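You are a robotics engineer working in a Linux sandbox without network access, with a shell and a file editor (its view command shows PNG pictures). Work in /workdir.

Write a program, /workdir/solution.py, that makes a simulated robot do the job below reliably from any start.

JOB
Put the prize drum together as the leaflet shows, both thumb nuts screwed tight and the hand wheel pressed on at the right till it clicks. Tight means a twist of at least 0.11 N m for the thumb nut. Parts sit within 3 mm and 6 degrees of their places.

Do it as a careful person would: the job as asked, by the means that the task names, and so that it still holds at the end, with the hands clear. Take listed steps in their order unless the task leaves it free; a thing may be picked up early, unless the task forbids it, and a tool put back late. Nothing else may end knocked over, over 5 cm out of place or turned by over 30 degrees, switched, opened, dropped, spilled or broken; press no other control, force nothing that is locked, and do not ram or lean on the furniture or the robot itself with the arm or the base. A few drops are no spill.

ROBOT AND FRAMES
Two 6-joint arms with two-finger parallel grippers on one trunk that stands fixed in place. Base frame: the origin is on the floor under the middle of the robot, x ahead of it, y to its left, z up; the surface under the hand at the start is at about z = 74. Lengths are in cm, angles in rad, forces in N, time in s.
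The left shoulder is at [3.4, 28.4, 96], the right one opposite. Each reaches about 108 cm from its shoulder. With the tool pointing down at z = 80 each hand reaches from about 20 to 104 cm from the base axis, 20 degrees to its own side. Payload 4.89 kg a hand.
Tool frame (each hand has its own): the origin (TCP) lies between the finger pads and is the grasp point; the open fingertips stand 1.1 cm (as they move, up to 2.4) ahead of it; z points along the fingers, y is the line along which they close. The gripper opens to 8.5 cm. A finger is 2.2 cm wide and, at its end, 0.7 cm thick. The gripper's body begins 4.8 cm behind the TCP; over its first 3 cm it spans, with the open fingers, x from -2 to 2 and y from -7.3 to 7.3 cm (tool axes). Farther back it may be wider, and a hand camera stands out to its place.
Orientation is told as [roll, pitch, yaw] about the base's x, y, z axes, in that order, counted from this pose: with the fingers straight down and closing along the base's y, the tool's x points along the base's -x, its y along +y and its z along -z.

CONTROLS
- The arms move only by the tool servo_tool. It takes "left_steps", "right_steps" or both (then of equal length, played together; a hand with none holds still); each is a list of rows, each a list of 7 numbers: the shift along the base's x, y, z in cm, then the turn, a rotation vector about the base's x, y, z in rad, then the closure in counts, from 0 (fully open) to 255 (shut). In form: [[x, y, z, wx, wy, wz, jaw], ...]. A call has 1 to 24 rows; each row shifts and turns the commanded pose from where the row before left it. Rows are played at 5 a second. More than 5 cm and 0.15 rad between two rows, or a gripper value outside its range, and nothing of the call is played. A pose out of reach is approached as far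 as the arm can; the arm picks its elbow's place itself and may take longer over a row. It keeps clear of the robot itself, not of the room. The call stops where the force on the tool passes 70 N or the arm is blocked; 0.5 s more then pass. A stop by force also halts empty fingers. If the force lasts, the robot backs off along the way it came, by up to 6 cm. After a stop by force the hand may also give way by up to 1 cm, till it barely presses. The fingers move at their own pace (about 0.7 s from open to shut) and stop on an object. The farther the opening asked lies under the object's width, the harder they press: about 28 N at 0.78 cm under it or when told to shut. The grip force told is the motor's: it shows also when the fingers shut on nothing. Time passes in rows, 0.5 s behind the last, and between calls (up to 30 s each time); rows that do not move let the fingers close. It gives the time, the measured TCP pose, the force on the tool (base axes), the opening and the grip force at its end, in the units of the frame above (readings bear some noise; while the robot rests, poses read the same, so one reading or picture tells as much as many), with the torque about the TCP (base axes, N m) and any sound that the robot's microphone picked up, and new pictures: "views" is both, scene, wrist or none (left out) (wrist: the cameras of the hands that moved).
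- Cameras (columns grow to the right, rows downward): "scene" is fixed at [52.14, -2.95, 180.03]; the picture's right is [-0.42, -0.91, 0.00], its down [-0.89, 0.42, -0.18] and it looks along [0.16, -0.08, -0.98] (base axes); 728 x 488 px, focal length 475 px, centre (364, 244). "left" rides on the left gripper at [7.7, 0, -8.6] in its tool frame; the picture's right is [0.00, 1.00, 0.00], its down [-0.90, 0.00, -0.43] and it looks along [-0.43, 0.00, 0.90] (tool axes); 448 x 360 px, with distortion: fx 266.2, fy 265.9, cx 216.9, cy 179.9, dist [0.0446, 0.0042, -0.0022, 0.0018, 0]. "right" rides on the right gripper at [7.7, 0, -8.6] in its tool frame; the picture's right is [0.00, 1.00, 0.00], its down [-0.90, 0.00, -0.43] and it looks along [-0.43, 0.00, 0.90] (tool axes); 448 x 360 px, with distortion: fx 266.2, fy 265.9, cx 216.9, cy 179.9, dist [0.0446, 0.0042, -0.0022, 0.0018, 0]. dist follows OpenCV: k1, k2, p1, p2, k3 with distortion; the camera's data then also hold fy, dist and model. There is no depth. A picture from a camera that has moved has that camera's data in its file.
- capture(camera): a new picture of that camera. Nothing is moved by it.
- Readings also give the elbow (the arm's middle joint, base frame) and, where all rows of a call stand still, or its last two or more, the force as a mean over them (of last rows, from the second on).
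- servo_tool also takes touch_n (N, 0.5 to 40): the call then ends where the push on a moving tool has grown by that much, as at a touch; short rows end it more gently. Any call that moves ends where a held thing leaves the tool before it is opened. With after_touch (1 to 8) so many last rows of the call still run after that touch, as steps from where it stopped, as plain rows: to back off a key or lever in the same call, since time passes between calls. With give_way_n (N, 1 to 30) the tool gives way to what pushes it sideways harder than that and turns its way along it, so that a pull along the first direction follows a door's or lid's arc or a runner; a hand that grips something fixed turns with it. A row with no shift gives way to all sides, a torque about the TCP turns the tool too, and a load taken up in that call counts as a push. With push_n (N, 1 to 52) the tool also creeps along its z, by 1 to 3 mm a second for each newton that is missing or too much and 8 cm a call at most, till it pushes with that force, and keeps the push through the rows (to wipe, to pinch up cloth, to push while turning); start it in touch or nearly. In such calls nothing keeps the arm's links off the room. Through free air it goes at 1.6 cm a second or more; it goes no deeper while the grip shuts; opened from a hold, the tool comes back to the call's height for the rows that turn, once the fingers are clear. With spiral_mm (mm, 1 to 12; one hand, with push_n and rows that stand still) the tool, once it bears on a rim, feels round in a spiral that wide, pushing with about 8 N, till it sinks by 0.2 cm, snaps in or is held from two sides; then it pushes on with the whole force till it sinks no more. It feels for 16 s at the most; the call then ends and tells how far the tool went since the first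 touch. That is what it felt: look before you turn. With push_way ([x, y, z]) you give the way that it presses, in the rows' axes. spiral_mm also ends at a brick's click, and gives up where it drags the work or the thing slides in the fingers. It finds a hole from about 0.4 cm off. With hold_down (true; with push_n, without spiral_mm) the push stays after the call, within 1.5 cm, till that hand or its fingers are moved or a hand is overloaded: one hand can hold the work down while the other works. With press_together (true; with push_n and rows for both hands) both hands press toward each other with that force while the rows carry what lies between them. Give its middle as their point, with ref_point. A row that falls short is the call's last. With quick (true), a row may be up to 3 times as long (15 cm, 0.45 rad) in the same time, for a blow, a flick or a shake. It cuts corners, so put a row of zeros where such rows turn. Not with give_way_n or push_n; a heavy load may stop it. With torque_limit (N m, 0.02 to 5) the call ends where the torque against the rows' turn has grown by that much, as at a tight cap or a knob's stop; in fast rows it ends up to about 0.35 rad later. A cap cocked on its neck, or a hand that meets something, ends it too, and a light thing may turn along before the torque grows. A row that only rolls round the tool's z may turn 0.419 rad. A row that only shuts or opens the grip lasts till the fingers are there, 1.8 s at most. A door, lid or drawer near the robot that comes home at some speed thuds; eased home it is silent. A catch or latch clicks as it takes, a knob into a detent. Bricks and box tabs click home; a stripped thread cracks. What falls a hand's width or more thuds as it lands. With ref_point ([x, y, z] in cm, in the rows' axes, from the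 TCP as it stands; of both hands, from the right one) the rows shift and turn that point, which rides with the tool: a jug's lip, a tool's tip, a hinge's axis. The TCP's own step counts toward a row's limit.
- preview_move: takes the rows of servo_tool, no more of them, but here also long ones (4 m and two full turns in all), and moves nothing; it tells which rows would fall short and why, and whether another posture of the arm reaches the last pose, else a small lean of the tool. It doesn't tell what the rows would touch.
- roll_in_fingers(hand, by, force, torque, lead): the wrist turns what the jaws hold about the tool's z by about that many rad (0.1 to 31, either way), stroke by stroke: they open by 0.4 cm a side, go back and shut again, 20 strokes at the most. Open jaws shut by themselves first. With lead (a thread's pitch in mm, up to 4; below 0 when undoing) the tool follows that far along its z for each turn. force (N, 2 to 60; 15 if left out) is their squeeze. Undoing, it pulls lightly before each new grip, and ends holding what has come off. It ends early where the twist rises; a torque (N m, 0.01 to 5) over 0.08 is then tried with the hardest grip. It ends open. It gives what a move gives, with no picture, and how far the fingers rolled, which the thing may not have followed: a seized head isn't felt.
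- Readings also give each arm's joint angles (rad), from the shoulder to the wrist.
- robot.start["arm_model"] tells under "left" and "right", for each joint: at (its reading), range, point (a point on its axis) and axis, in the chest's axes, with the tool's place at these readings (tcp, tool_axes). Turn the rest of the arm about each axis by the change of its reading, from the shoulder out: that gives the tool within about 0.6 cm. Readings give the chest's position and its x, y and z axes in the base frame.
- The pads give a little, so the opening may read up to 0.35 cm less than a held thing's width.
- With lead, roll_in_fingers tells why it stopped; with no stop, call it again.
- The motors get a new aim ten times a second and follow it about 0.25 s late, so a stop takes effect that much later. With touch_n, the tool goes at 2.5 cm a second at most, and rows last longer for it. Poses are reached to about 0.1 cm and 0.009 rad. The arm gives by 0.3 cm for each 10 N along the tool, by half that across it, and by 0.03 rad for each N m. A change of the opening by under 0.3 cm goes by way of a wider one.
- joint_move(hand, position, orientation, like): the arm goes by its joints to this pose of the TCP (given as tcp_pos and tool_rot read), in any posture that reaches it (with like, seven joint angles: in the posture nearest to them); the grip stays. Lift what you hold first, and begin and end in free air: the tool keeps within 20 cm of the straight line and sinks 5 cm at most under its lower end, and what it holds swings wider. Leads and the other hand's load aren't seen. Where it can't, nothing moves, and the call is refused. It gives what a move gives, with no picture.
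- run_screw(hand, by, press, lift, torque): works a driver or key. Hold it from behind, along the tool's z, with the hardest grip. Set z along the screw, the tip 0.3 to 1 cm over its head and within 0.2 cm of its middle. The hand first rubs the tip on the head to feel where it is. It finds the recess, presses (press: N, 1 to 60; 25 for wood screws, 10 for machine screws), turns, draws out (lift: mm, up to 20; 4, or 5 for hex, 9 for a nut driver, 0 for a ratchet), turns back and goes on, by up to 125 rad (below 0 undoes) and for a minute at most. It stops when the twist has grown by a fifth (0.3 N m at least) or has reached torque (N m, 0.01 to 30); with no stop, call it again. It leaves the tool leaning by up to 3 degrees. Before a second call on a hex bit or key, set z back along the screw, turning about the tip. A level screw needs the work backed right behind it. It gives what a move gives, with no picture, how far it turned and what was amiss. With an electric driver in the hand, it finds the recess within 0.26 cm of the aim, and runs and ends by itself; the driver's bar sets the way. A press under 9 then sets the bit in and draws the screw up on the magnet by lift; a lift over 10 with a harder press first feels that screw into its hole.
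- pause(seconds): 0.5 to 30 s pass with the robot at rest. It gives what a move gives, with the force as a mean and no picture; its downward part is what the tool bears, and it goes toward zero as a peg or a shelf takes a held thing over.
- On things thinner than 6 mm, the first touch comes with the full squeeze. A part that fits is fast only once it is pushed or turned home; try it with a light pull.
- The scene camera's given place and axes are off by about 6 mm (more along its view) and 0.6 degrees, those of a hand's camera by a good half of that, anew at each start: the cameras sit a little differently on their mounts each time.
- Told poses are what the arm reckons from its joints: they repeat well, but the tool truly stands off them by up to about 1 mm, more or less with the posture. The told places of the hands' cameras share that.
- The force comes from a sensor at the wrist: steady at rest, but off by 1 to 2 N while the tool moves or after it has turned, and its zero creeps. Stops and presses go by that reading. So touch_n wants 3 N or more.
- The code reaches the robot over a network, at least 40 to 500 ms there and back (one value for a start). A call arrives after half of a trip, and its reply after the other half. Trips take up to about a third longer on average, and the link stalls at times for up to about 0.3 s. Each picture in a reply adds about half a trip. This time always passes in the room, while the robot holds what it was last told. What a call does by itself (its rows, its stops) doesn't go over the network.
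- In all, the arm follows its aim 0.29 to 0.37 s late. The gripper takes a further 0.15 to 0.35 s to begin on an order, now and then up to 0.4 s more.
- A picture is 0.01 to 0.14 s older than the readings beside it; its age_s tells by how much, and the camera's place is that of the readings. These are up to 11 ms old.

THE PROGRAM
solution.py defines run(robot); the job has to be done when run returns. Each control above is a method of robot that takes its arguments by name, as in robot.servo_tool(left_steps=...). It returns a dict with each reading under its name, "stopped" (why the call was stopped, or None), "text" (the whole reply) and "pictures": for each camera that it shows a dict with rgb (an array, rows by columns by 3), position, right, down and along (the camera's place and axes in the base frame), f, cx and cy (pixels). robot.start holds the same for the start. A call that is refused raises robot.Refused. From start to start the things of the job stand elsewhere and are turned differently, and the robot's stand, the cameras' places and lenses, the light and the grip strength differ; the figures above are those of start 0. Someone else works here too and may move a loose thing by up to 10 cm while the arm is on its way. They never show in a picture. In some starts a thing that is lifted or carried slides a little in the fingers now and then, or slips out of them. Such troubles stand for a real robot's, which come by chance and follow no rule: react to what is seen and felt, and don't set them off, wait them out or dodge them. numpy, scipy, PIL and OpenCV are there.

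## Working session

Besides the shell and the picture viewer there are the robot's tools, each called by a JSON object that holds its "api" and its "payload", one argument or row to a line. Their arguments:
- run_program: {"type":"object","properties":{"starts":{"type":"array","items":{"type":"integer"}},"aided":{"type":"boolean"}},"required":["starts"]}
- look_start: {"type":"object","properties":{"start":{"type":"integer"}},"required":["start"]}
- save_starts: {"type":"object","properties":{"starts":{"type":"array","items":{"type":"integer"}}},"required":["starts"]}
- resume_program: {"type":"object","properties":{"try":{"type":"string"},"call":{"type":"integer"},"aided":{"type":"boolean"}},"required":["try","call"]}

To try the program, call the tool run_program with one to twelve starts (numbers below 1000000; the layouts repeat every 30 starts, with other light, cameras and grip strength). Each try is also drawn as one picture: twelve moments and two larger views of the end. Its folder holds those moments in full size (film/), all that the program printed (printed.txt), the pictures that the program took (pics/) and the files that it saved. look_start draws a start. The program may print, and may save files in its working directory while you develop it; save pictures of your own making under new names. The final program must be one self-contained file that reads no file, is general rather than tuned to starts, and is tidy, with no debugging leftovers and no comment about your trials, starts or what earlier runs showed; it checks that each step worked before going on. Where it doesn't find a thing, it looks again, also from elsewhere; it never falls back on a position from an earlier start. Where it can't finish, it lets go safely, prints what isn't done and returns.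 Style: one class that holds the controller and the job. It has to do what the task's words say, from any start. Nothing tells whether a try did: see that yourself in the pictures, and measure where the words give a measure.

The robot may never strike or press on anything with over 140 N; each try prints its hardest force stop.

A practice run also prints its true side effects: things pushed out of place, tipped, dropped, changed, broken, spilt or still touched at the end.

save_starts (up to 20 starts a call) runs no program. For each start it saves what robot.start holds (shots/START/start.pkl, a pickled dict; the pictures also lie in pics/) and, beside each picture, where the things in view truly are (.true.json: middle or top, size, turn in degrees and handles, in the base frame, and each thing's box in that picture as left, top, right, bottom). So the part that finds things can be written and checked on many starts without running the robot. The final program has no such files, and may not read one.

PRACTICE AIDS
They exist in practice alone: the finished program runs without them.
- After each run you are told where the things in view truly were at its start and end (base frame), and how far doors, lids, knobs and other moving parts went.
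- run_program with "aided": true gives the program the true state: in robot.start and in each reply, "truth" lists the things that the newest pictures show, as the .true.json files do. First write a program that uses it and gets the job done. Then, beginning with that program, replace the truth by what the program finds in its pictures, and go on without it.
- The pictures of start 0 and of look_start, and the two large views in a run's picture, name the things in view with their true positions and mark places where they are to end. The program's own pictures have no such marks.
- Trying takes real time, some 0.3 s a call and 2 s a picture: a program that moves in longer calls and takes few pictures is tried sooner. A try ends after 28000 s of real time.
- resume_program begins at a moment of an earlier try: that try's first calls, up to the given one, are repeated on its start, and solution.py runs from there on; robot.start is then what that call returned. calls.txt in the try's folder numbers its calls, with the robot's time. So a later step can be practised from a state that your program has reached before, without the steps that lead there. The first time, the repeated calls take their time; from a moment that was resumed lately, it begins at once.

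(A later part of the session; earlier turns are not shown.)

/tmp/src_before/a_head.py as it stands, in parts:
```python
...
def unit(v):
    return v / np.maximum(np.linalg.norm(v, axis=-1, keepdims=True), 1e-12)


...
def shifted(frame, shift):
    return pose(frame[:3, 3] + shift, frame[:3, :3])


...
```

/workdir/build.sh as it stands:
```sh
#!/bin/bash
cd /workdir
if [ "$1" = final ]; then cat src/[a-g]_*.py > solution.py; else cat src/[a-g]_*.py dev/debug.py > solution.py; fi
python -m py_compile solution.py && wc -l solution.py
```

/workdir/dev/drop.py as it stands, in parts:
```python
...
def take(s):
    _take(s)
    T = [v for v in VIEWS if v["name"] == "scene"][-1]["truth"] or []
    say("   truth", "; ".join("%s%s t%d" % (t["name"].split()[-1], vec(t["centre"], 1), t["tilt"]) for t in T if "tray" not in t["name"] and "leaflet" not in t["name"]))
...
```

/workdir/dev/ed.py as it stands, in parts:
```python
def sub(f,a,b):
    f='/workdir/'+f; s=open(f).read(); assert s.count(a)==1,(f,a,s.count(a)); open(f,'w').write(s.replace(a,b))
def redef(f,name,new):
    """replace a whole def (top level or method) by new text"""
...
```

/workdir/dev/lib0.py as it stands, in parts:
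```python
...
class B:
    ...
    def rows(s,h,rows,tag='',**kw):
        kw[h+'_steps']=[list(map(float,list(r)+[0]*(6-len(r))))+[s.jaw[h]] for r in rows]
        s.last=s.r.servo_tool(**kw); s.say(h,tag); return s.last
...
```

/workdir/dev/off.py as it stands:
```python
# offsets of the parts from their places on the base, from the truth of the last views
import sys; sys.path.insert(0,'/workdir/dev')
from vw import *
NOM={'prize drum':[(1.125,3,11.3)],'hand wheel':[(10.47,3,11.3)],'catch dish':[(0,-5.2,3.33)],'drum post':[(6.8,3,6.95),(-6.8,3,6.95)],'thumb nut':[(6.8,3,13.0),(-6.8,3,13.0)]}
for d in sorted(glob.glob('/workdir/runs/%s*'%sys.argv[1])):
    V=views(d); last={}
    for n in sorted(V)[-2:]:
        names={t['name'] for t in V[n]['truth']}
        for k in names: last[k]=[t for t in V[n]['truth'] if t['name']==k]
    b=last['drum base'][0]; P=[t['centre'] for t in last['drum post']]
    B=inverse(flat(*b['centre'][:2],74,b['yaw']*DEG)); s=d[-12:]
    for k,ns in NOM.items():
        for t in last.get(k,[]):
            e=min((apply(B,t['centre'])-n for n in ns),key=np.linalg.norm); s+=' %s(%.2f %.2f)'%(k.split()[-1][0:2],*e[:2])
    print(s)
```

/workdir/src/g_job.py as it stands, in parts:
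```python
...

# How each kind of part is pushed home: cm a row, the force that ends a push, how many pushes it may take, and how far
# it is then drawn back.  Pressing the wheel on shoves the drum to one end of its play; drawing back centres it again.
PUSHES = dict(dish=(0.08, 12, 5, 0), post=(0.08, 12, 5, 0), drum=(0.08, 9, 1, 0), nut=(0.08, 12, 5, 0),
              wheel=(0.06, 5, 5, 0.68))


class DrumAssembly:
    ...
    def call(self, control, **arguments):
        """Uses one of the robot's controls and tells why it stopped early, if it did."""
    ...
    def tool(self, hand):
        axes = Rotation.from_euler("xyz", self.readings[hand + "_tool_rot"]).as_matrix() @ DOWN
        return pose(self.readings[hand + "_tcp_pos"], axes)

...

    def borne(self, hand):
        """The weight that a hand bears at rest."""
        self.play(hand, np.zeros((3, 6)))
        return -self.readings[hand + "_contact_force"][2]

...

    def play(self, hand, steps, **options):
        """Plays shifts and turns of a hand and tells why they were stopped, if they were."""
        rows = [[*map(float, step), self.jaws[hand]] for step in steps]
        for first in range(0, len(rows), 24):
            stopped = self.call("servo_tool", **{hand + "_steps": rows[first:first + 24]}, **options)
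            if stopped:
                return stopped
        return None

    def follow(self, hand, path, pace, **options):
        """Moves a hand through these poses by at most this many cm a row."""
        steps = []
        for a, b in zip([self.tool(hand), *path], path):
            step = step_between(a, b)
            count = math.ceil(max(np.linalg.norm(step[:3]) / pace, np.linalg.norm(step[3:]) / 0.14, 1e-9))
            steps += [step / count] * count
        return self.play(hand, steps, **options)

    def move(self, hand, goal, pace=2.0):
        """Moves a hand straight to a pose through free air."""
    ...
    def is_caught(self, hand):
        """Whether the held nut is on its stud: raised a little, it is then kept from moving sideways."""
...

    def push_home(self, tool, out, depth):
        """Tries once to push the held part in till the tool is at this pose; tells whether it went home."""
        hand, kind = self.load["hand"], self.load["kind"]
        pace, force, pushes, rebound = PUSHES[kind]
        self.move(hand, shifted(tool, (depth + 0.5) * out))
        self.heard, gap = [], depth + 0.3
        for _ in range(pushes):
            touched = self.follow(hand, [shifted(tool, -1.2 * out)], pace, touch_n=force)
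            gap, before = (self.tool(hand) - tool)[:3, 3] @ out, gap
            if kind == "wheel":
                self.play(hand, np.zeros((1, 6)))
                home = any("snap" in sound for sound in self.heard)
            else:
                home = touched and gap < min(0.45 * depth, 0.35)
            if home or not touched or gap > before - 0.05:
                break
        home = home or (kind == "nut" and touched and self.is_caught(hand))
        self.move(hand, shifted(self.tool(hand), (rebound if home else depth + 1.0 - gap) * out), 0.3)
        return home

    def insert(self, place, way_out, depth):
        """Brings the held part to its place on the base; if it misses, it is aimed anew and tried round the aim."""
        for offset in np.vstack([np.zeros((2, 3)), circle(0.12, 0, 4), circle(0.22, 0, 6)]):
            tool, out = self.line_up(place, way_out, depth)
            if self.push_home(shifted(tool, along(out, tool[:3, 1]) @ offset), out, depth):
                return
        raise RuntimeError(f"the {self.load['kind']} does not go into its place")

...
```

```bash
cd /workdir && ls runs/034_start181 && cat > dev/meas.py <<'EOF'
import numpy as np, sys
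# start: base x y yaw | post post | drum | dish | nut nut | wheel
def show(rows):
    for line in rows.strip().splitlines():
        v=list(map(float,line.split())); s=int(v[0]); bx,by,yaw=v[1:4]; P=np.array(v[4:]).reshape(-1,2)
        c,n=np.cos(np.radians(yaw)),np.sin(np.radians(yaw)); L=(P-[bx,by])@np.array([[c,-n],[n,c]])
        nom=[None,None,(1.125,3),(0,-5.2),None,None,(10.47,3)]; out=[]
        for name,p,q in zip('po po dr di nu nu wh'.split(),L,nom):
            e=p-(q or (6.8*np.sign(p[0]),3)); out.append('%s(%5.2f %5.2f)'%(name,*e))
        print(s,*out)
show(sys.stdin.read())
EOF
python dev/meas.py <<'EOF'
181 73.4 -10.3 -87 76.8 -16.9 76.0 -3.2 76.5 -11.2 68.3 -10.5 76.0 -3.1 76.8 -16.9 77.0 -20.5
182 63.8 -16.8 93 60.5 -10.2 61.2 -23.8 60.7 -15.9 69.0 -16.5 60.5 -10.2 61.2 -23.9 60.2 -6.6
183 69.2 -16.2 101 67.6 -23.5 65.0 -10.1 66.1 -15.8 74.3 -15.1 65.0 -10.0 67.6 -23.5 64.2 -6.6
184 53.1 -4.1 17 58.7 0.8 45.8 -3.2 53.3 -0.9 54.6 -9.1 45.8 -3.2 58.7 0.8 62.3 1.9
185 65.3 -11.5 -135 62.6 -18.5 72.3 -8.8 66.8 -14.3 61.5 -7.9 72.3 -8.7 62.6 -18.5 60.3 -20.9
186 67.4 -10.9 142 71.0 -17.5 60.2 -9.1 64.8 -12.7 70.6 -6.8 71.1 -17.5 60.2 -9.1 57.3 -7.0
187 61.7 -2.6 -88 64.5 4.4 64.9 -9.3 64.8 -3.6 56.5 -2.8 64.5 4.5 64.9 -9.4 65.1 -12.9
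188 62.1 -7.5 164 67.9 -12.2 54.7 -8.5 60.3 -10.1 63.4 -2.4 54.7 -8.5 68.0 -12.2 51.3 -7.6
189 64.9 -11.3 157 57.5 -11.5 70.1 -16.7 62.9 -13.7 66.9 -6.5 70.2 -16.7 57.5 -11.5 54.3 -10.1
190 72.4 -17.6 -15 79.7 -16.3 66.6 -12.9 74.2 -15.0 71.1 -22.6 66.6 -12.9 79.7 -16.3 83.2 -17.3
191 69.1 -9.0 97 66.9 -16.1 65.3 -2.5 66.0 -8.1 74.3 -8.3 65.3 -2.5 66.9 -16.3 65.0 1.2
192 73.4 -12.9 -73 78.2 -18.6 74.3 -5.6 76.6 -13.1 68.4 -14.5 74.3 -5.7 78.2 -18.6 79.3 -22.1
EOF
for d in runs/034_*; do echo $d roll=$(grep -c roll_in $d/calls.txt); done; grep -m3 roll_in runs/034_start181/calls.txt | cut -c1-300
```

```text
calls.txt
film
film.png
pics
printed.txt
solution.py
181 po(-0.03  0.05) po(-0.15 -0.03) dr(-0.06  0.05) di(-0.07  0.10) nu(-0.25 -0.03) nu(-0.03  0.05) wh(-0.10  0.06)
182 po(-0.04 -0.05) po(-0.05 -0.04) dr(-0.06  0.05) di( 0.03 -0.01) nu(-0.04 -0.05) nu(-0.15 -0.03) wh(-0.10  0.06)
183 po(-0.06 -0.04) po(-0.01 -0.04) dr(-0.14 -0.03) di( 0.11 -0.02) nu( 0.09 -0.06) nu(-0.06 -0.04) wh(-0.09  0.08)
184 po(-0.01  0.05) po( 0.08 -0.01) dr( 0.00  0.00) di(-0.03 -0.02) nu( 0.08 -0.01) nu(-0.01  0.05) wh( 0.08  0.05)
185 po( 0.06  0.04) po(-0.06  0.04) dr(-0.21  0.04) di( 0.14 -0.03) nu(-0.13 -0.03) nu( 0.06  0.04) wh(-0.29  0.11)
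186 po(-0.10 -0.02) po(-0.02  0.01) dr(-0.18  0.02) di( 0.00 -0.00) nu(-0.18 -0.08) nu(-0.02  0.01) wh(-0.11  0.14)
187 po(-0.10  0.04) po( 0.01 -0.04) dr(-0.02  0.06) di( 0.02 -0.00) nu(-0.20  0.05) nu( 0.11 -0.04) wh(-0.06  0.04)
188 po(-0.07 -0.08) po( 0.04  0.00) dr(-0.11 -0.00) di( 0.16 -0.06) nu( 0.04  0.00) nu(-0.17 -0.11) wh(-0.12  0.07)
189 po(-0.07  0.08) po(-0.10 -0.06) dr(-0.22 -0.01) di( 0.03  0.00) nu(-0.19 -0.10) nu(-0.07  0.08) wh(-0.24  0.04)
190 po(-0.09  0.15) po(-0.02  0.04) dr(-0.06 -0.02) di( 0.04  0.03) nu(-0.02  0.04) nu(-0.09  0.15) wh(-0.12  0.09)
191 po( 0.02  0.05) po( 0.11 -0.02) dr( 0.15 -0.03) di( 0.06 -0.05) nu( 0.11 -0.02) nu(-0.18  0.07) wh( 0.15 -0.17)
192 po( 0.05 -0.08) po( 0.08 -0.01) dr( 0.00  0.00) di( 0.07 -0.05) nu( 0.18 -0.03) nu( 0.05 -0.08) wh( 0.05 -0.05)
runs/034_start181 roll=4
runs/034_start182 roll=4
runs/034_start183 roll=4
runs/034_start184 roll=4
runs/034_start185 roll=4
runs/034_start186 roll=4
runs/034_start187 roll=4
runs/034_start188 roll=4
runs/034_start189 roll=4
runs/034_start190 roll=4
runs/034_start191 roll=4
runs/034_start192 roll=4
251 623.5 s roll_in_fingers
252 661.9 s roll_in_fingers
304 796.1 s roll_in_fingers
```

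View /workdir/runs/034_start181/film.png

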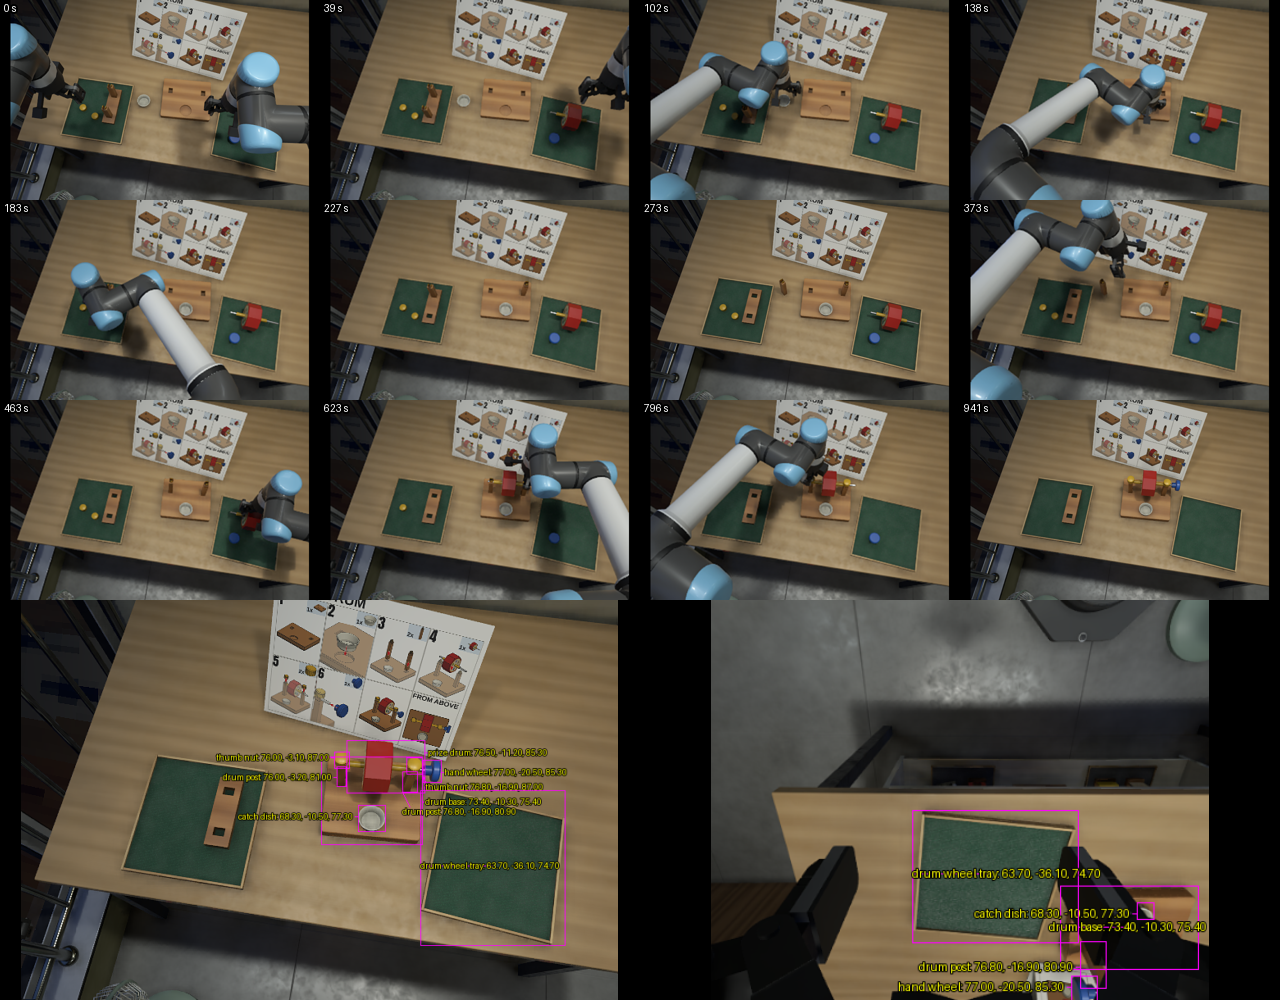

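```bash
cd /workdir && awk '$2>215 && $2<285' runs/034_start181/calls.txt | cut -c1-160 | head -40; cat dev/ed.py; cat dev/resume.py; cat dev/lg.sh
```

```text
86 216.1 s servo_tool
87 217.9 s servo_tool
88 219.1 s servo_tool
89 225.1 s servo_tool
90 226.7 s servo_tool
91 227.7 s servo_tool
92 228.7 s servo_tool
93 229.8 s servo_tool
94 235.0 s servo_tool
95 236.2 s servo_tool
96 240.0 s servo_tool
97 241.0 s servo_tool
98 242.1 s servo_tool
99 243.1 s servo_tool
100 247.5 s servo_tool
101 248.5 s servo_tool
102 249.5 s servo_tool
103 250.5 s servo_tool
104 252.2 s servo_tool
105 254.0 s servo_tool
106 255.4 s servo_tool
107 259.1 s servo_tool
108 260.5 s servo_tool
109 262.1 s servo_tool
110 264.0 s servo_tool
111 269.6 s servo_tool
112 271.4 s servo_tool
113 272.4 s servo_tool
114 272.5 s capture
def sub(f,a,b):
    f='/workdir/'+f; s=open(f).read(); assert s.count(a)==1,(f,a,s.count(a)); open(f,'w').write(s.replace(a,b))
def redef(f,name,new):
    """replace a whole def (top level or method) by new text"""
    import re
    f='/workdir/'+f; s=open(f).read()
    m=re.search(r'^( *)def %s\('%name,s,re.M); assert m,name
    ind=len(m.group(1)); L=s[m.start():].split('\n'); k=1
    while k<len(L) and (not L[k].strip() or len(L[k])-len(L[k].lstrip())>ind): k+=1
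    while not L[k-1].strip(): k-=1
    end=m.start()+len('\n'.join(L[:k]))
    open(f,'w').write(s[:m.start()]+new.strip('\n')+s[end:])


def run(robot):
    t = Tap(robot)
    try:
        pics = {}
        for c in ("scene", "left", "right"): pics.update(robot.capture(camera=c)["pictures"])
        t.start = dict(robot.start, pictures=pics)
        J = DrumAssembly(t)
        for h in HANDS: J.set_jaws(h, OPEN)
        for h in HANDS: J.look(h)
        model = MODELS["base"]
        for name, kind, place, *_ in STEPS[:DONE]:
            if kind == "nut": place = shifted(place, -NUT_RUN * Z)
            J.done[name] = kind, place; model = with_part(model, MOUNTED[kind], place); J.expected[kind] -= 1
        J.models["base"] = model
        J.take_stock()
        for step in STEPS[DONE:]: J.work(step)
        for h in HANDS: J.park(h)
    except KeyboardInterrupt: print("CUT OFF by the dev hook")
    except Exception as e: say(traceback.format_exc()); print("CRASH", repr(e)[:200])
    finally:
        say("end cpu %.0f" % time.process_time()); pickle.dump(VIEWS, open("views.pkl", "wb"))
#!/bin/bash
# lg.sh run pattern-for-things [from] [to]
f=$(ls -d /workdir/runs/$1*)/log.txt
sed -n "${3:-1},${4:-\$}p" $f | python3 -c "
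import sys,re
for l in sys.stdin:
    l=l.rstrip()
    if l.startswith('   things'):
        a,b=l[10:].split('|'); l='   things '+'; '.join(x.strip() for x in a.split(';') if re.search('$2',x))+' |'+b.replace(\"'\",'')
    if l.startswith('view'): l=re.sub(r'z\(.*?\)|mount.*','',l)
    print(l[:200])
"
```

```bash
cd /workdir && cp -r src dev/src_v1 && python - <<'EOF'
import sys; sys.path.insert(0,'dev')
from ed import *
f='src/g_job.py'
sub(f,'''# How each kind of part is pushed home: cm a row, the force that ends a push, how many pushes it may take, and how far
# it is then drawn back.  Pressing the wheel on shoves the drum to one end of its play; drawing back centres it again.
PUSHES = dict(dish=(0.08, 12, 5, 0), post=(0.08, 12, 5, 0), drum=(0.08, 9, 1, 0), nut=(0.08, 12, 5, 0),
              wheel=(0.06, 5, 5, 0.68))
''','''# How each kind of part is pushed home: cm a row, the force that ends a push, and how many pushes it may take.
PUSHES = dict(dish=(0.08, 12, 5), post=(0.08, 12, 5), drum=(0.08, 9, 1), nut=(0.08, 12, 5), wheel=(0.06, 5, 5))
''')
sub(f,"pace, force, pushes, rebound = PUSHES[kind]","pace, force, pushes = PUSHES[kind]")
sub(f,'''        home = home or (kind == "nut" and touched and self.is_caught(hand))
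        self.move(hand, shifted(self.tool(hand), (rebound if home else depth + 1.0 - gap) * out), 0.3)
        return home
''','''        if kind == "nut":
            home = home or (touched and self.is_caught(hand))
        if kind == "wheel":
            home = home and self.is_fast(hand, out)
        if not home:
            self.move(hand, shifted(self.tool(hand), (depth + 1.0 - (self.tool(hand) - tool)[:3, 3] @ out) * out), 0.3)
        return home
''')
sub(f,'''    def push_home(self, tool, out, depth):''','''    def is_fast(self, hand, out):
        """Whether the held wheel stands a light pull.  If so, the drum is left halfway between the ends of its play."""
        ends = []
        for way in (out, -out):
            self.move(hand, shifted(self.tool(hand), 0.6 * way), 0.3)
            if not self.follow(hand, [shifted(self.tool(hand), 1.4 * way)], 0.06, touch_n=4):
                return False
            ends.append(self.tool(hand)[:3, 3])
        self.move(hand, shifted(self.tool(hand), (ends[0] - ends[1]) / 2), 0.3)
        return True

    def push_home(self, tool, out, depth):''')
EOF
./build.sh; awk 'length>120' src/*.py
```

```text
1707 solution.py
```

{"api": "run_program", "payload": {
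  "starts": [193,194,195,196,197,198,199,200],
  "aided": true
}}

```text
start 193: the program ran to its end; ended at 921 s after 353 calls; force stops 0; side effects: none; picture: runs/035_start193/film.png
truly, at the start (base frame, cm): drum base middle [65.5, -12.7, 75.4], turned 102.0 degrees; drum post middle [64.7, 10.6, 80.9], turned -5.0 degrees; drum post middle [73.7, 9.7, 80.9], turned -5.0 degrees; prize drum middle [69.6, -46.4, 79.6], turned 156.0 degrees; catch dish middle [60.6, 25.2, 75.9], turned -157.0 degrees; thumb nut middle [77.0, 22.3, 75.7], turned 131.0 degrees; thumb nut middle [69.5, 24.8, 75.7], turned -77.0 degrees; hand wheel middle [51.1, -49.0, 75.4], turned -44.0 degrees; drum post tray middle [67.8, 15.8, 75.2], turned -95.0 degrees; drum wheel tray middle [65.1, -46.0, 74.7], turned -87.0 degrees
truly, at the end (base frame, cm): drum base middle [65.5, -12.7, 75.4], turned 102.0 degrees; drum post middle [63.9, -19.9, 81.0], turned 102.0 degrees; drum post middle [61.2, -6.6, 80.9], turned -78.0 degrees; prize drum middle [62.3, -12.2, 85.3], turned -168.0 degrees; catch dish middle [70.6, -11.7, 77.3], turned -146.0 degrees; thumb nut middle [61.2, -6.6, 87.0], turned 90.0 degrees; thumb nut middle [63.9, -19.8, 87.0], turned -72.0 degrees; hand wheel middle [60.4, -3.0, 85.3], turned -168.0 degrees
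Setback with the dish in the recess: the fingers missed the dish.
The prize drum is put together.

start 194: the program ran to its end; ended at 803 s after 310 calls; force stops 0; side effects: none; picture: runs/035_start194/film.png
truly, at the start (base frame, cm): drum base middle [67.0, -11.0, 75.4], turned -82.0 degrees; drum post middle [65.9, 13.8, 80.9], turned -2.0 degrees; drum post middle [74.8, 13.4, 80.9], turned -2.0 degrees; prize drum middle [73.2, -44.9, 79.6], turned 156.0 degrees; catch dish middle [84.1, 18.9, 75.1], turned 11.0 degrees; thumb nut middle [74.0, 18.4, 75.7], turned 136.0 degrees; thumb nut middle [62.4, 29.9, 75.7], turned 17.0 degrees; hand wheel middle [78.9, -27.8, 75.4], turned -1.0 degrees; drum post tray middle [68.6, 19.2, 75.2], turned -92.0 degrees; drum wheel tray middle [68.6, -44.5, 74.7], turned -88.0 degrees; prize drum leaflet middle [105.1, -15.9, 87.3], turned -91.0 degrees
truly, at the end (base frame, cm): drum base middle [67.0, -11.0, 75.4], turned -82.0 degrees; drum post middle [70.9, -17.4, 80.9], turned -82.0 degrees; drum post middle [69.0, -3.8, 81.0], turned 98.0 degrees; prize drum middle [70.1, -11.5, 85.3], turned 8.0 degrees; catch dish middle [61.9, -11.8, 77.3], turned 6.0 degrees; thumb nut middle [70.9, -17.4, 87.0], turned 129.0 degrees; thumb nut middle [69.0, -3.7, 87.0], turned -125.0 degrees; hand wheel middle [71.4, -20.8, 85.3], turned -172.0 degrees
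The prize drum is put together.

start 195: the program ran to its end; ended at 871 s after 353 calls; force stops 0; side effects: none; picture: runs/035_start195/film.png
truly, at the start (base frame, cm): drum base middle [72.9, -11.8, 75.4], turned 67.0 degrees; drum post middle [61.1, 11.0, 80.9], turned 8.0 degrees; drum post middle [70.0, 12.2, 80.9], turned 8.0 degrees; prize drum middle [71.0, -46.7, 79.6], turned 147.0 degrees; catch dish middle [81.1, 25.5, 75.1], turned 22.0 degrees; thumb nut middle [69.1, 17.0, 75.7], turned -81.0 degrees; thumb nut middle [63.0, 16.1, 75.7], turned 108.0 degrees; hand wheel middle [59.7, -50.8, 76.2], turned -144.0 degrees; drum post tray middle [62.8, 16.8, 75.2], turned -82.0 degrees; drum wheel tray middle [66.5, -46.4, 74.7], turned -87.0 degrees
truly, at the end (base frame, cm): drum base middle [72.9, -11.8, 75.4], turned 67.0 degrees; drum post middle [67.5, -16.9, 81.0], turned 67.0 degrees; drum post middle [72.9, -4.3, 81.0], turned -113.0 degrees; prize drum middle [70.6, -9.7, 85.3], turned -23.0 degrees; catch dish middle [77.6, -13.8, 77.3], turned 16.0 degrees; thumb nut middle [72.9, -4.3, 87.0], turned -88.0 degrees; thumb nut middle [67.4, -17.0, 87.0], turned 107.0 degrees; hand wheel middle [74.2, -1.1, 85.3], turned 158.0 degrees
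Setback with the right thumb nut screwed tight: the fingers missed the nut.
The prize drum is put together.

start 196: the program ran to its end; ended at 876 s after 346 calls; force stops 0; side effects: none; picture: runs/035_start196/film.png
truly, at the start (base frame, cm): drum base middle [74.8, -5.1, 75.4], turned 17.0 degrees; drum post middle [69.2, 19.0, 80.9], turned 0.0 degrees; drum post middle [78.2, 18.9, 80.9], turned 0.0 degrees; prize drum middle [78.2, -41.2, 79.6], turned 153.0 degrees; catch dish middle [63.5, 30.5, 75.9], turned 72.0 degrees; thumb nut middle [82.0, 26.3, 75.7], turned -50.0 degrees; thumb nut middle [77.5, 13.9, 75.7], turned -96.0 degrees; hand wheel middle [80.7, -22.6, 75.4], turned -31.0 degrees; drum post tray middle [71.8, 24.5, 75.2], turned -90.0 degrees; drum wheel tray middle [73.7, -40.6, 74.7], turned -90.0 degrees
truly, at the end (base frame, cm): drum base middle [74.8, -5.1, 75.4], turned 17.0 degrees; drum post middle [67.5, -4.1, 81.0], turned 17.0 degrees; drum post middle [80.5, -0.2, 80.9], turned 17.0 degrees; prize drum middle [75.0, -1.8, 85.3], turned 107.0 degrees; catch dish middle [76.4, -10.1, 77.3], turned 74.0 degrees; thumb nut middle [80.5, -0.2, 87.0], turned -48.0 degrees; thumb nut middle [67.5, -4.1, 87.0], turned -15.0 degrees; hand wheel middle [84.0, 0.9, 85.3], turned -73.0 degrees
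The prize drum is put together.

start 197: the program ran to its end; ended at 866 s after 362 calls; force stops 0; side effects: none; picture: runs/035_start197/film.png
truly, at the start (base frame, cm): drum base middle [77.7, -5.6, 75.4], turned -25.0 degrees; drum post middle [67.8, 17.9, 80.9], turned -1.0 degrees; drum post middle [76.8, 17.7, 80.9], turned -1.0 degrees; prize drum middle [73.2, -39.1, 79.6], turned 149.0 degrees; catch dish middle [58.4, 0.1, 75.1], turned -25.0 degrees; thumb nut middle [86.5, 24.7, 74.9], turned 162.0 degrees; thumb nut middle [72.4, 32.2, 75.7], turned 54.0 degrees; hand wheel middle [67.2, -24.1, 75.4], turned 179.0 degrees; drum post tray middle [70.4, 23.4, 75.2], turned -91.0 degrees; drum wheel tray middle [68.8, -38.0, 74.7], turned -96.0 degrees
truly, at the end (base frame, cm): drum base middle [77.7, -5.6, 75.4], turned -25.0 degrees; drum post middle [85.1, -5.7, 80.9], turned -25.0 degrees; drum post middle [72.8, 0.0, 80.9], turned -25.0 degrees; prize drum middle [80.0, -3.3, 85.3], turned 65.0 degrees; catch dish middle [75.5, -10.3, 77.3], turned -20.0 degrees; thumb nut middle [72.8, 0.0, 87.0], turned 168.0 degrees; thumb nut middle [85.1, -5.7, 87.0], turned 35.0 degrees; hand wheel middle [88.5, -7.2, 85.3], turned -115.0 degrees
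The prize drum is put together.

start 198: the program ran to its end; ended at 1313 s after 658 calls; force stops 0; side effects: none; picture: runs/035_start198/film.png
truly, at the start (base frame, cm): drum base middle [75.4, -23.0, 75.4], turned -176.0 degrees; drum post middle [70.5, 8.1, 80.9], turned -2.0 degrees; drum post middle [79.5, 7.7, 80.9], turned -2.0 degrees; prize drum middle [78.3, -51.1, 79.6], turned 147.0 degrees; catch dish middle [60.9, -6.4, 75.1], turned 42.0 degrees; thumb nut middle [80.1, -4.7, 74.9], turned -23.0 degrees; thumb nut middle [64.3, 7.5, 75.7], turned 161.0 degrees; hand wheel middle [63.8, -54.4, 76.2], turned -5.0 degrees; drum post tray middle [73.2, 13.5, 75.2], turned -92.0 degrees; drum wheel tray middle [73.8, -50.9, 74.7], turned -86.0 degrees
truly, at the end (base frame, cm): drum base middle [76.6, -23.7, 75.4], turned -169.0 degrees; drum post middle [63.4, -23.4, 74.8], turned -93.0 degrees; drum post middle [83.8, -25.5, 81.0], turned 10.0 degrees; prize drum middle [74.4, -25.1, 81.6], turned -84.0 degrees; catch dish middle [75.7, -18.6, 77.3], turned 51.0 degrees; thumb nut middle [80.1, -4.7, 74.9], turned -23.0 degrees; thumb nut middle [69.2, -28.2, 77.7], turned 118.0 degrees; hand wheel middle [63.8, -54.4, 76.2], turned -5.0 degrees; drum post tray middle [73.2, 13.5, 75.2], turned -92.0 degrees
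Setback with the right thumb nut screwed tight: the fingers missed the nut.
Setback with the right thumb nut screwed tight: the base is not where it was.
Setback with the right thumb nut screwed tight: the nut does not go into its place.
Setback with the right thumb nut screwed tight: the nut is not to be seen well from close by.
Giving up: no base is to be seen on the table.
CUT OFF by the dev hook

start 199: the program ran to its end; ended at 928 s after 344 calls; force stops 0; side effects: none; picture: runs/035_start199/film.png
truly, at the start (base frame, cm): drum base middle [82.9, -5.4, 75.4], turned -104.0 degrees; drum post middle [69.7, 25.7, 80.9], turned -4.0 degrees; drum post middle [78.7, 25.0, 80.9], turned -4.0 degrees; prize drum middle [79.8, -35.7, 79.6], turned 153.0 degrees; catch dish middle [63.2, -9.4, 75.1], turned 74.0 degrees; thumb nut middle [93.8, 12.9, 74.9], turned -177.0 degrees; thumb nut middle [80.9, 40.4, 75.7], turned -112.0 degrees; hand wheel middle [65.3, -39.4, 76.2], turned 138.0 degrees; drum post tray middle [72.6, 31.0, 75.2], turned -94.0 degrees
truly, at the end (base frame, cm): drum base middle [78.9, -3.6, 75.4], turned -105.0 degrees; drum post middle [83.6, 2.3, 81.0], turned -105.0 degrees; drum post middle [79.9, -10.9, 80.9], turned -105.0 degrees; prize drum middle [81.5, -5.4, 85.3], turned -15.0 degrees; catch dish middle [73.8, -2.2, 77.3], turned 74.0 degrees; thumb nut middle [79.9, -11.0, 87.0], turned -156.0 degrees; thumb nut middle [83.6, 2.4, 87.0], turned 117.0 degrees; hand wheel middle [79.0, -14.4, 85.3], turned 164.0 degrees
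The prize drum is put together.

start 200: the program ran to its end; ended at 896 s after 349 calls; force stops 0; side effects: none; picture: runs/035_start200/film.png
truly, at the start (base frame, cm): drum base middle [70.6, -9.3, 75.4], turned 21.0 degrees; drum post middle [61.7, 12.9, 80.9], turned -3.0 degrees; drum post middle [70.7, 12.4, 80.9], turned -3.0 degrees; prize drum middle [70.8, -45.1, 79.6], turned 140.0 degrees; catch dish middle [54.0, 9.4, 75.9], turned -57.0 degrees; thumb nut middle [74.0, 21.2, 75.7], turned 151.0 degrees; thumb nut middle [61.8, 25.8, 75.7], turned -171.0 degrees; hand wheel middle [57.3, -34.5, 76.2], turned -48.0 degrees; drum post tray middle [64.5, 18.2, 75.2], turned -93.0 degrees; drum wheel tray middle [66.6, -43.4, 74.7], turned -106.0 degrees; prize drum leaflet middle [96.4, -11.0, 87.3], turned -95.0 degrees
truly, at the end (base frame, cm): drum base middle [70.6, -9.3, 75.4], turned 21.0 degrees; drum post middle [63.2, -8.9, 80.9], turned 21.0 degrees; drum post middle [75.9, -4.1, 80.9], turned 21.0 degrees; prize drum middle [70.5, -6.1, 85.3], turned 111.0 degrees; catch dish middle [72.4, -14.2, 77.3], turned -51.0 degrees; thumb nut middle [75.9, -4.1, 87.0], turned 160.0 degrees; thumb nut middle [63.2, -8.9, 87.0], turned -99.0 degrees; hand wheel middle [79.3, -2.8, 85.3], turned -69.0 degrees
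The prize drum is put together.
```

```bash
cd /workdir && python dev/off.py 035_ 2>&1 | tail; grep -n '=== mount\|!!' runs/035_start198/log.txt | cut -c1-160
```

```text
035_start193 dr(0.03 0.03) wh(0.08 -0.03) di(-0.08 0.00) po(0.09 0.06) po(0.06 -0.06) nu(0.06 -0.06) nu(0.19 0.04)
035_start194 dr(-0.20 0.00) wh(-0.15 -0.01) di(0.08 0.04) po(0.08 -0.03) po(-0.05 -0.02) nu(0.08 -0.03) nu(-0.15 -0.00)
035_start195 dr(-0.09 -0.06) wh(-0.11 -0.02) di(-0.00 0.09) po(-0.00 -0.02) po(0.10 -0.07) nu(0.10 -0.07) nu(-0.14 0.03)
035_start196 dr(0.03 0.10) wh(0.08 0.05) di(0.07 -0.05) po(0.11 0.09) po(0.08 0.02) nu(0.08 0.02) nu(0.11 0.09)
035_start197 dr(-0.01 0.06) wh(-0.01 0.11) di(-0.01 0.01) po(-0.05 0.04) po(-0.01 0.00) nu(-0.01 0.00) nu(-0.05 0.04)
035_start198 dr(1.30 -2.05) wh(7.95 24.69) di(-0.09 0.02) po(6.10 -5.81) po(0.08 0.14) nu(-0.26 -20.98) nu(1.32 0.01)
035_start199 dr(-0.06 -0.02) wh(-0.06 -0.11) di(-0.03 -0.09) po(-0.12 0.01) po(-0.01 -0.14) nu(0.09 -0.12) nu(-0.21 -0.01)
035_start200 dr(-0.07 0.02) wh(-0.02 -0.05) di(-0.08 -0.02) po(0.03 0.03) po(0.01 -0.04) nu(0.01 -0.04) nu(0.03 0.03)
14:=== mount dish c27 t105 cpu 70
29:=== mount post c60 t169 cpu 72
48:=== mount post c91 t224 cpu 76
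65:=== mount drum c120 t277 cpu 79
81:=== mount nut c151 t330 cpu 83
89:!! reach_for c166 the fingers missed the nut
103:=== mount nut c198 t429 cpu 97
120:!! measure_base c234 the base is not where it was
161:=== mount nut c328 t689 cpu 136
241:!! insert c495 the nut does not go into its place
243:!! placing_pose c495 the nut cannot be put there as it is held
284:=== mount nut c581 t1150 cpu 180
309:!! approach c592 the nut is not to be seen well from close by
340:!! comb c658 no base is to be seen on the table
```

View /workdir/runs/035_start198/film.png

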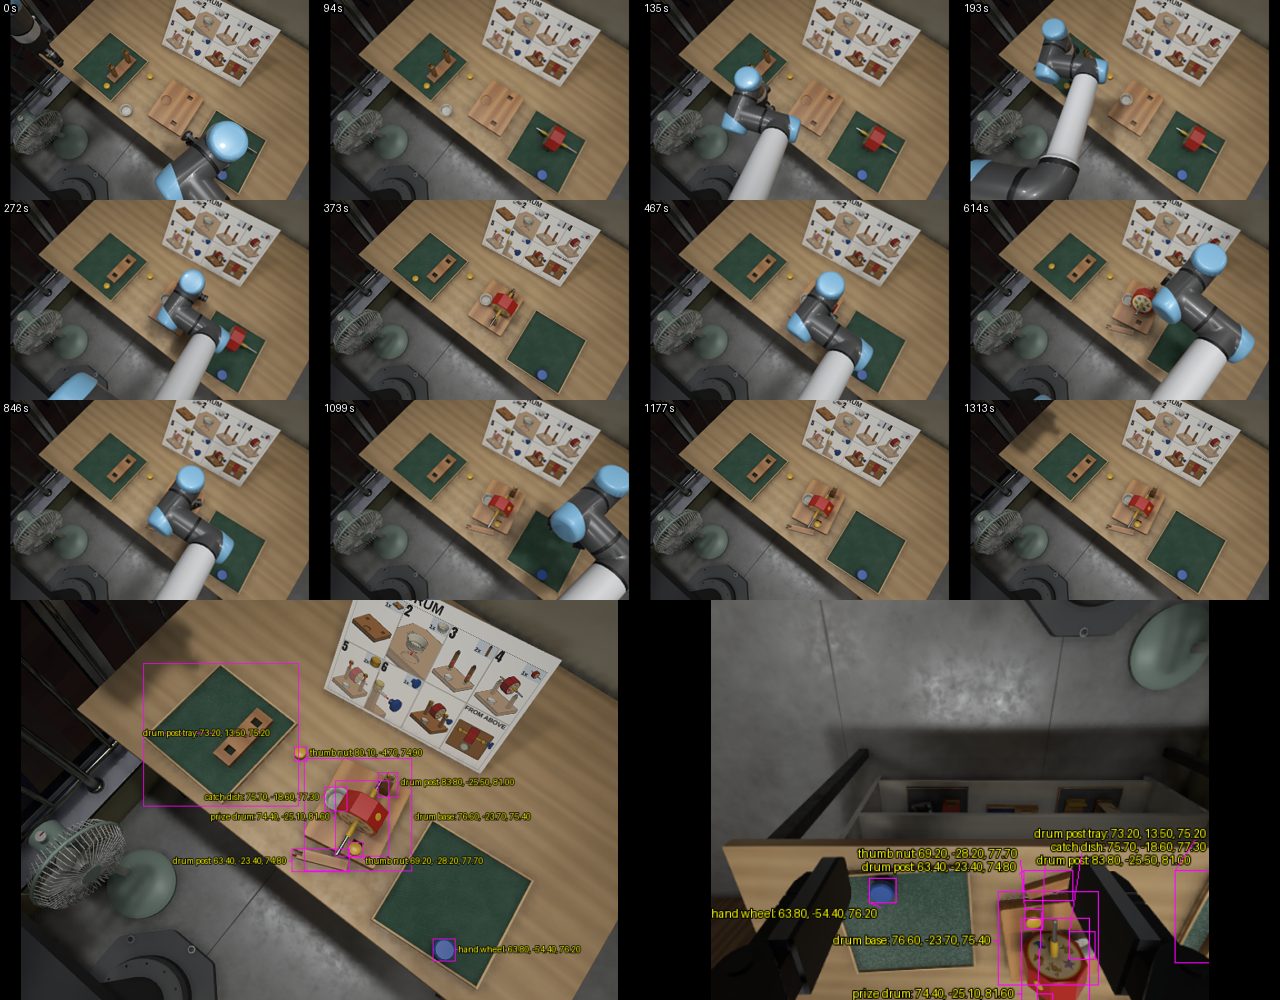

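```bash
cd /workdir && dev/lg.sh 035_start198 'nut' 103 135
```

```text
=== mount nut c198 t429 cpu 97
  plan nut 1.2 right 2.7 (80.07 -4.79 76.95)z(0.00 -0.00 -1.00)y165
  plan nut 1.1 right 2.7 (63.74 13.80 77.46)z(-0.00 0.00 -1.00)y165
view 26 right c204 t440 (63.74 13.75 84.49)y165 
   things nut(63.7 13.9 75.8) r0/0 y-0 m1.49 s0.92 | missing []
  plan nut 0.9 right 2.7 (80.07 -4.79 76.95)z(0.00 -0.00 -1.00)y165
  plan nut 0.2 right 2.7 (63.66 13.92 77.56)z(0.00 -0.00 -1.00)y165
    c209 r 5 (63.67 13.94 77.57) F(0.3 0.7 0.5) w 4.32
view 27 right c221 t467 (71.33 -26.77 91.16)y170
   refind load (71.38 -26.76 88.60)z(-0.02 -0.01 1.00)y5 moved (-0.01 0.03 -0.02) (-0.8 -0.0 0.0) m0.90 s0.91 L68
   refind base (75.35 -22.89 73.99)z(0.00 -0.00 1.00)y-175 moved (-0.01 -0.08 -0.01) (0.2 0.3 0.1) m1.09 s0.74 L589
    c225 r 12 (68.94 -26.49 88.77) F(-0.8 -0.8 11.7) w 2.64
    c226 r 12 (68.97 -26.52 88.76) F(-2.6 0.2 19.3) w 2.64
  push nut None (68.87 -26.47 89.07)z(-0.02 0.01 -1.00)y169 err (0.13 0.02 1.56)
view 28 right c234 t487 (71.31 -26.94 91.08)y169
   refind load (71.42 -26.97 88.77)z(-0.01 -0.00 1.00)y4 moved (-0.01 0.09 -0.25) (-0.1 0.0 0.0) m1.05 s0.86 L68
   refind base (76.26 -23.75 73.97)z(-0.00 0.00 1.00)y-172 moved (0.91 -0.86 -0.03) (-0.1 -0.0 3.0) m0.49 s0.33 L557
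!! measure_base c234 the base is not where it was
  lay aside
view 29 right c240 t499 (67.07 19.37 80.16)y165
   refind load (67.15 19.35 77.87)z(0.00 -0.00 1.00)y0 moved (0.01 -0.01 -0.02) (0.1 -0.0 0.0) m1.22 s0.94 L68
    c244 r 3 (67.19 19.35 77.22) F(-0.1 -0.6 1.3) w 2.64 stopped in row 23 (right hand): touch
view 30 scene c253 t526
     rejected foreseen base (76.4 -23.6 74.1) r0/0 m0.72 s0.72
   things nut(79.9 -4.4 74.9) r0/0 y0 m1.38 s0.98; nut(67.1 19.9 75.7) r0/0 y0 m1.23 s1.00 | missing [base]
view 31 right c258 t544 (76.55 -24.94 101.61)y120 
     rejected foreseen base (76.6 -23.6 74.0) r0/0 m0.66 s0.59
     rejected  nut (87.7 -27.7 75.3) r90/0 m0.74 s0.75
   things nut(80.0 -4.5 74.9) r0/0 y0 m1.49 s0.97 | missing [base]
view 32 right c263 t557 (56.10 -61.98 101.60)y120 
   things  | missing [base]
view 33 right c268 t565 (56.11 -36.92 101.61)y120 
   things  | missing [base]
```

```bash
cd /workdir && grep -h 'push nut True' runs/0[23]*/log.txt | sed 's/.*err (//; s/)//' | awk '{print $3}' | sort -n | awk '{a[NR]=$1} END{print NR, a[1], a[2], a[3], a[int(NR*.1)], a[int(NR/2)], a[int(NR*.9)], a[NR]}'; for k in post dish drum; do grep -h "push $k True" runs/0[23]*/log.txt | sed 's/.*err (//; s/)//' | awk '{print $3}' | sort -n | awk -v k=$k '{a[NR]=$1} END{print k, NR, a[1], a[2], a[3], a[int(NR*.1)], a[int(NR/2)], a[int(NR*.9)], a[NR]}'; done; grep -H 'push .* \(None\|False\)' runs/0[23]*/log.txt | grep -v 035_start198 | cut -c6-130 | head -30; for s in 193 194 195 199; do grep -B6 'push wheel' runs/035_start$s/log.txt | grep -v refind | cut -c1-130; done
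```

```text
141 -0.14 -0.13 -0.11 -0.02 0.07 0.14 0.24
post 158 -0.58 -0.29 -0.20 -0.10 0.00 0.05 0.12
dish 82 -0.10 -0.07 -0.07 -0.06 0.02 0.09 0.18
drum 76 -0.25 -0.02 -0.01 0.00 0.04 0.08 0.31
022_start108/log.txt:  push wheel False (64.44 -26.86 86.02)z(0.65 0.04 -0.76)y-176 err (-2.40 -0.14 -0.05)
022_start111/log.txt:  push wheel False (52.86 -6.80 86.02)z(0.31 -0.57 -0.76)y118 err (-1.09 2.16 0.21)
022_start113/log.txt:  push post False (84.61 -10.72 84.13)z(0.02 -0.01 -1.00)y-175 err (-0.04 0.02 2.99)
022_start114/log.txt:  push post False (82.07 -16.89 84.28)z(0.12 0.23 -0.97)y-118 err (0.04 0.04 2.99)
022_start114/log.txt:  push post False (82.05 -16.98 84.20)z(0.13 0.24 -0.96)y-118 err (0.06 0.08 2.98)
022_start114/log.txt:  push post False (81.98 -16.96 84.12)z(0.14 0.26 -0.95)y-117 err (-0.01 -0.03 3.01)
022_start114/log.txt:  push post False (82.18 -16.92 83.98)z(0.14 0.27 -0.95)y-117 err (0.04 0.12 2.99)
022_start116/log.txt:  push wheel False (77.77 -28.86 86.03)z(-0.05 0.63 -0.77)y-85 err (0.39 -2.45 0.25)
025_start122/log.txt:  push post False (61.20 -23.82 84.00)z(0.26 0.02 -0.97)y-177 err (0.01 0.02 3.05)
025_start126/log.txt:  push dish False (70.95 -6.92 79.48)z(0.00 -0.00 -1.00)y172 err (-0.10 0.15 1.64)
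025_start126/log.txt:  push post False (70.38 -17.32 84.52)z(-0.00 -0.01 -1.00)y141 err (-0.00 0.12 3.05)
025_start126/log.txt:  push post False (70.39 -17.33 84.53)z(-0.01 -0.01 -1.00)y141 err (0.09 0.01 2.98)
025_start126/log.txt:  push post False (70.40 -17.19 84.50)z(-0.01 -0.01 -1.00)y141 err (-0.01 -0.02 3.00)
025_start126/log.txt:  push post False (70.31 -17.36 84.49)z(-0.01 -0.00 -1.00)y141 err (0.09 -0.05 3.00)
025_start126/log.txt:  push post False (70.43 -17.47 84.51)z(-0.01 -0.01 -1.00)y141 err (-0.04 -0.05 2.98)
025_start126/log.txt:  push post False (70.49 -17.34 84.51)z(-0.01 -0.01 -1.00)y141 err (0.18 0.01 3.08)
025_start126/log.txt:  push post False (70.45 -17.14 84.51)z(-0.00 -0.01 -1.00)y141 err (0.07 0.03 2.94)
025_start126/log.txt:  push post False (70.19 -17.19 84.65)z(-0.00 -0.01 -1.00)y141 err (0.16 -0.02 2.95)
025_start126/log.txt:  push post False (70.18 -17.42 84.67)z(-0.00 -0.01 -1.00)y141 err (0.02 -0.04 3.01)
025_start126/log.txt:  push post False (70.39 -17.58 84.66)z(-0.00 -0.01 -1.00)y141 err (0.05 -0.04 3.03)
025_start126/log.txt:  push post False (70.55 -17.50 84.66)z(-0.00 -0.01 -1.00)y141 err (0.05 0.01 3.00)
025_start126/log.txt:  push post False (70.63 -17.27 84.66)z(-0.01 -0.01 -1.00)y141 err (0.11 0.13 2.96)
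025_start131/log.txt:  push wheel False (64.90 1.84 86.81)z(0.08 -0.72 -0.69)y97 err (-0.22 2.25 0.04)
025_start131/log.txt:  push wheel False (64.89 1.93 86.77)z(0.08 -0.72 -0.68)y97 err (-0.25 2.28 0.13)
025_start131/log.txt:  push wheel False (64.98 1.94 86.69)z(0.08 -0.72 -0.68)y97 err (-0.25 2.36 -0.01)
025_start131/log.txt:  push wheel False (64.58 1.53 86.69)z(0.09 -0.72 -0.69)y98 err (-0.28 2.38 0.20)
026_start135/log.txt:  push nut False (65.59 -17.05 89.05)z(0.70 0.08 -0.71)y-174 err (0.11 -0.05 1.87)
026_start135/log.txt:  push nut False (65.58 -16.98 89.05)z(0.69 0.08 -0.72)y-174 err (-0.06 0.01 1.84)
026_start135/log.txt:  push nut False (65.52 -16.88 89.08)z(0.69 0.07 -0.72)y-174 err (-0.10 0.00 1.74)
026_start135/log.txt:  push nut False (65.72 -17.02 89.07)z(0.69 0.08 -0.72)y-174 err (-0.15 -0.04 1.77)
    c329 r 5 (59.97 -0.45 86.16) F(0.1 0.2 -0.5) w 4.14 
    c330 r 5 (60.10 -1.53 86.23) F(-0.9 2.9 -0.6) w 4.14 heard: snap; stopped in row 24 (right hand): touch
    c335 r 4 (59.91 -0.41 86.22) F(0.5 -2.6 -0.4) w 4.14 stopped in row 15 (right hand): touch
    c338 r 4 (60.06 -1.52 86.22) F(-0.6 2.5 -0.6) w 4.14 stopped in row 13 (right hand): touch
  push wheel True (60.00 -0.90 86.17)z(0.17 -0.85 -0.51)y-79 err (-0.01 0.00 0.10)
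    c284 r 5 (71.67 -22.76 86.14) F(-0.5 0.2 0.6) w 4.13 
    c285 r 5 (71.49 -21.86 86.19) F(0.1 -2.2 0.0) w 4.13 heard: snap; stopped in row 21 (right hand): touch
    c290 r 4 (71.68 -22.92 86.19) F(-0.2 3.3 0.7) w 4.13 stopped in row 12 (right hand): touch
    c293 r 4 (71.49 -21.71 86.20) F(-0.2 -2.5 -0.3) w 4.13 stopped in row 16 (right hand): touch
  push wheel True (71.68 -22.35 86.08)z(-0.10 0.70 -0.71)y-82 err (-0.06 0.02 0.13)
    c330 r 5 (74.82 1.42 86.04) F(-0.3 1.4 1.0) w 4.11 
    c331 r 5 (74.31 0.19 86.06) F(0.8 2.1 1.8) w 4.11 heard: snap
    c332 r 5 (74.28 0.09 86.07) F(1.6 3.7 1.7) w 4.11 
    c337 r 4 (74.79 1.34 86.05) F(0.2 0.2 -0.1) w 4.11 heard: pop; stopped in row 18 (right hand): touch
    c339 r 4 (74.28 0.21 86.10) F(0.7 2.1 -0.5) w 4.11 heard: snap; stopped in row 16 (right hand): touch
  push wheel True (74.58 0.86 86.01)z(0.20 -0.63 -0.75)y51 err (-0.02 -0.09 0.05)
    c315 r 5 (78.51 -16.30 86.13) F(-0.1 0.4 0.4) w 4.16 stopped in row 24 (right hand): touch
    c317 r 5 (78.70 -15.29 86.17) F(-0.7 -2.3 2.6) w 4.16 heard: snap; stopped in row 24 (right hand): touch
    c322 r 4 (78.38 -16.44 86.11) F(0.5 -0.6 0.4) w 4.16 heard: pop; stopped in row 13 (right hand): touch
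    c326 r 4 (78.71 -15.35 86.15) F(-0.4 -1.6 0.0) w 4.16 heard: snap; stopped in row 15 (right hand): touch
  push wheel True (78.64 -15.63 86.10)z(0.19 0.67 -0.71)y-105 err (-0.13 -0.32 0.04)
```

```bash
cd /workdir && cp dev/src_v1/g_job.py src/g_job.py && python - <<'EOF'
import sys; sys.path.insert(0,'dev')
from ed import *
f='src/g_job.py'
sub(f,"wheel=(0.06, 5, 5, 0.68))","wheel=(0.06, 5, 5, 0.72))")
redef(f,'play','''
    def play(self, hand, steps, **options):
        """Plays shifts and turns of a hand and tells why they were stopped, if they were.

        The push that ends them at a touch is summed over all the calls that they take.
        """
        rows = [[*map(float, step), self.jaws[hand]] for step in steps]
        limit, start = options.get("touch_n"), self.force(hand)
        for batch in (rows[first:first + 24] for first in range(0, len(rows), 24)):
            stopped = self.call("servo_tool", **{hand + "_steps": batch}, **options)
            if limit and not stopped:
                grown = (start - self.force(hand)) @ unit(np.array(batch[-1][:3]))
                options["touch_n"] = float(np.clip(limit - grown, 3, limit))
                stopped = "touch" if grown > limit else None
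            if stopped:
                return stopped
        return None
''')
sub(f,'''    def borne(self, hand):''','''    def force(self, hand):
        return np.array(self.readings[hand + "_contact_force"])

    def borne(self, hand):''')
sub(f,'''return -self.readings[hand + "_contact_force"][2]''','''return -self.force(hand)[2]''')
sub(f,'''(kind == "nut" and touched and self.is_caught(hand))''','''(kind == "nut" and self.is_caught(hand))''')
EOF
./build.sh; awk 'length>120' src/*.py; grep -n 'touch_n' src/g_job.py | cut -c1-150
```

```text
1705 solution.py
79:        limit, start = options.get("touch_n"), self.force(hand)
84:                options["touch_n"] = float(np.clip(limit - grown, 3, limit))
141:        if self.follow(hand, [tool], 0.4, touch_n=5):
464:            self.follow(hand, [shifted(tool, -Z)], 0.3, touch_n=4)
468:            self.follow(hand, [pressed, shifted(pressed, shift + 1.25 * unit(shift))], 0.3, touch_n=25)
513:            self.follow(hand, [tool], 0.2, touch_n=10)
524:        self.follow(self.load["hand"], [shifted(tool, (TABLE - tool[2, 3]) * Z)], 0.12, touch_n=3)
563:        caught = self.follow(hand, [raised @ pose(1.1 * Y)], 0.08, touch_n=4)
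566:            self.follow(hand, [shifted(start, -1.2 * Z)], 0.08, touch_n=8)
576:            touched = self.follow(hand, [shifted(tool, -1.2 * out)], pace, touch_n=force)
```

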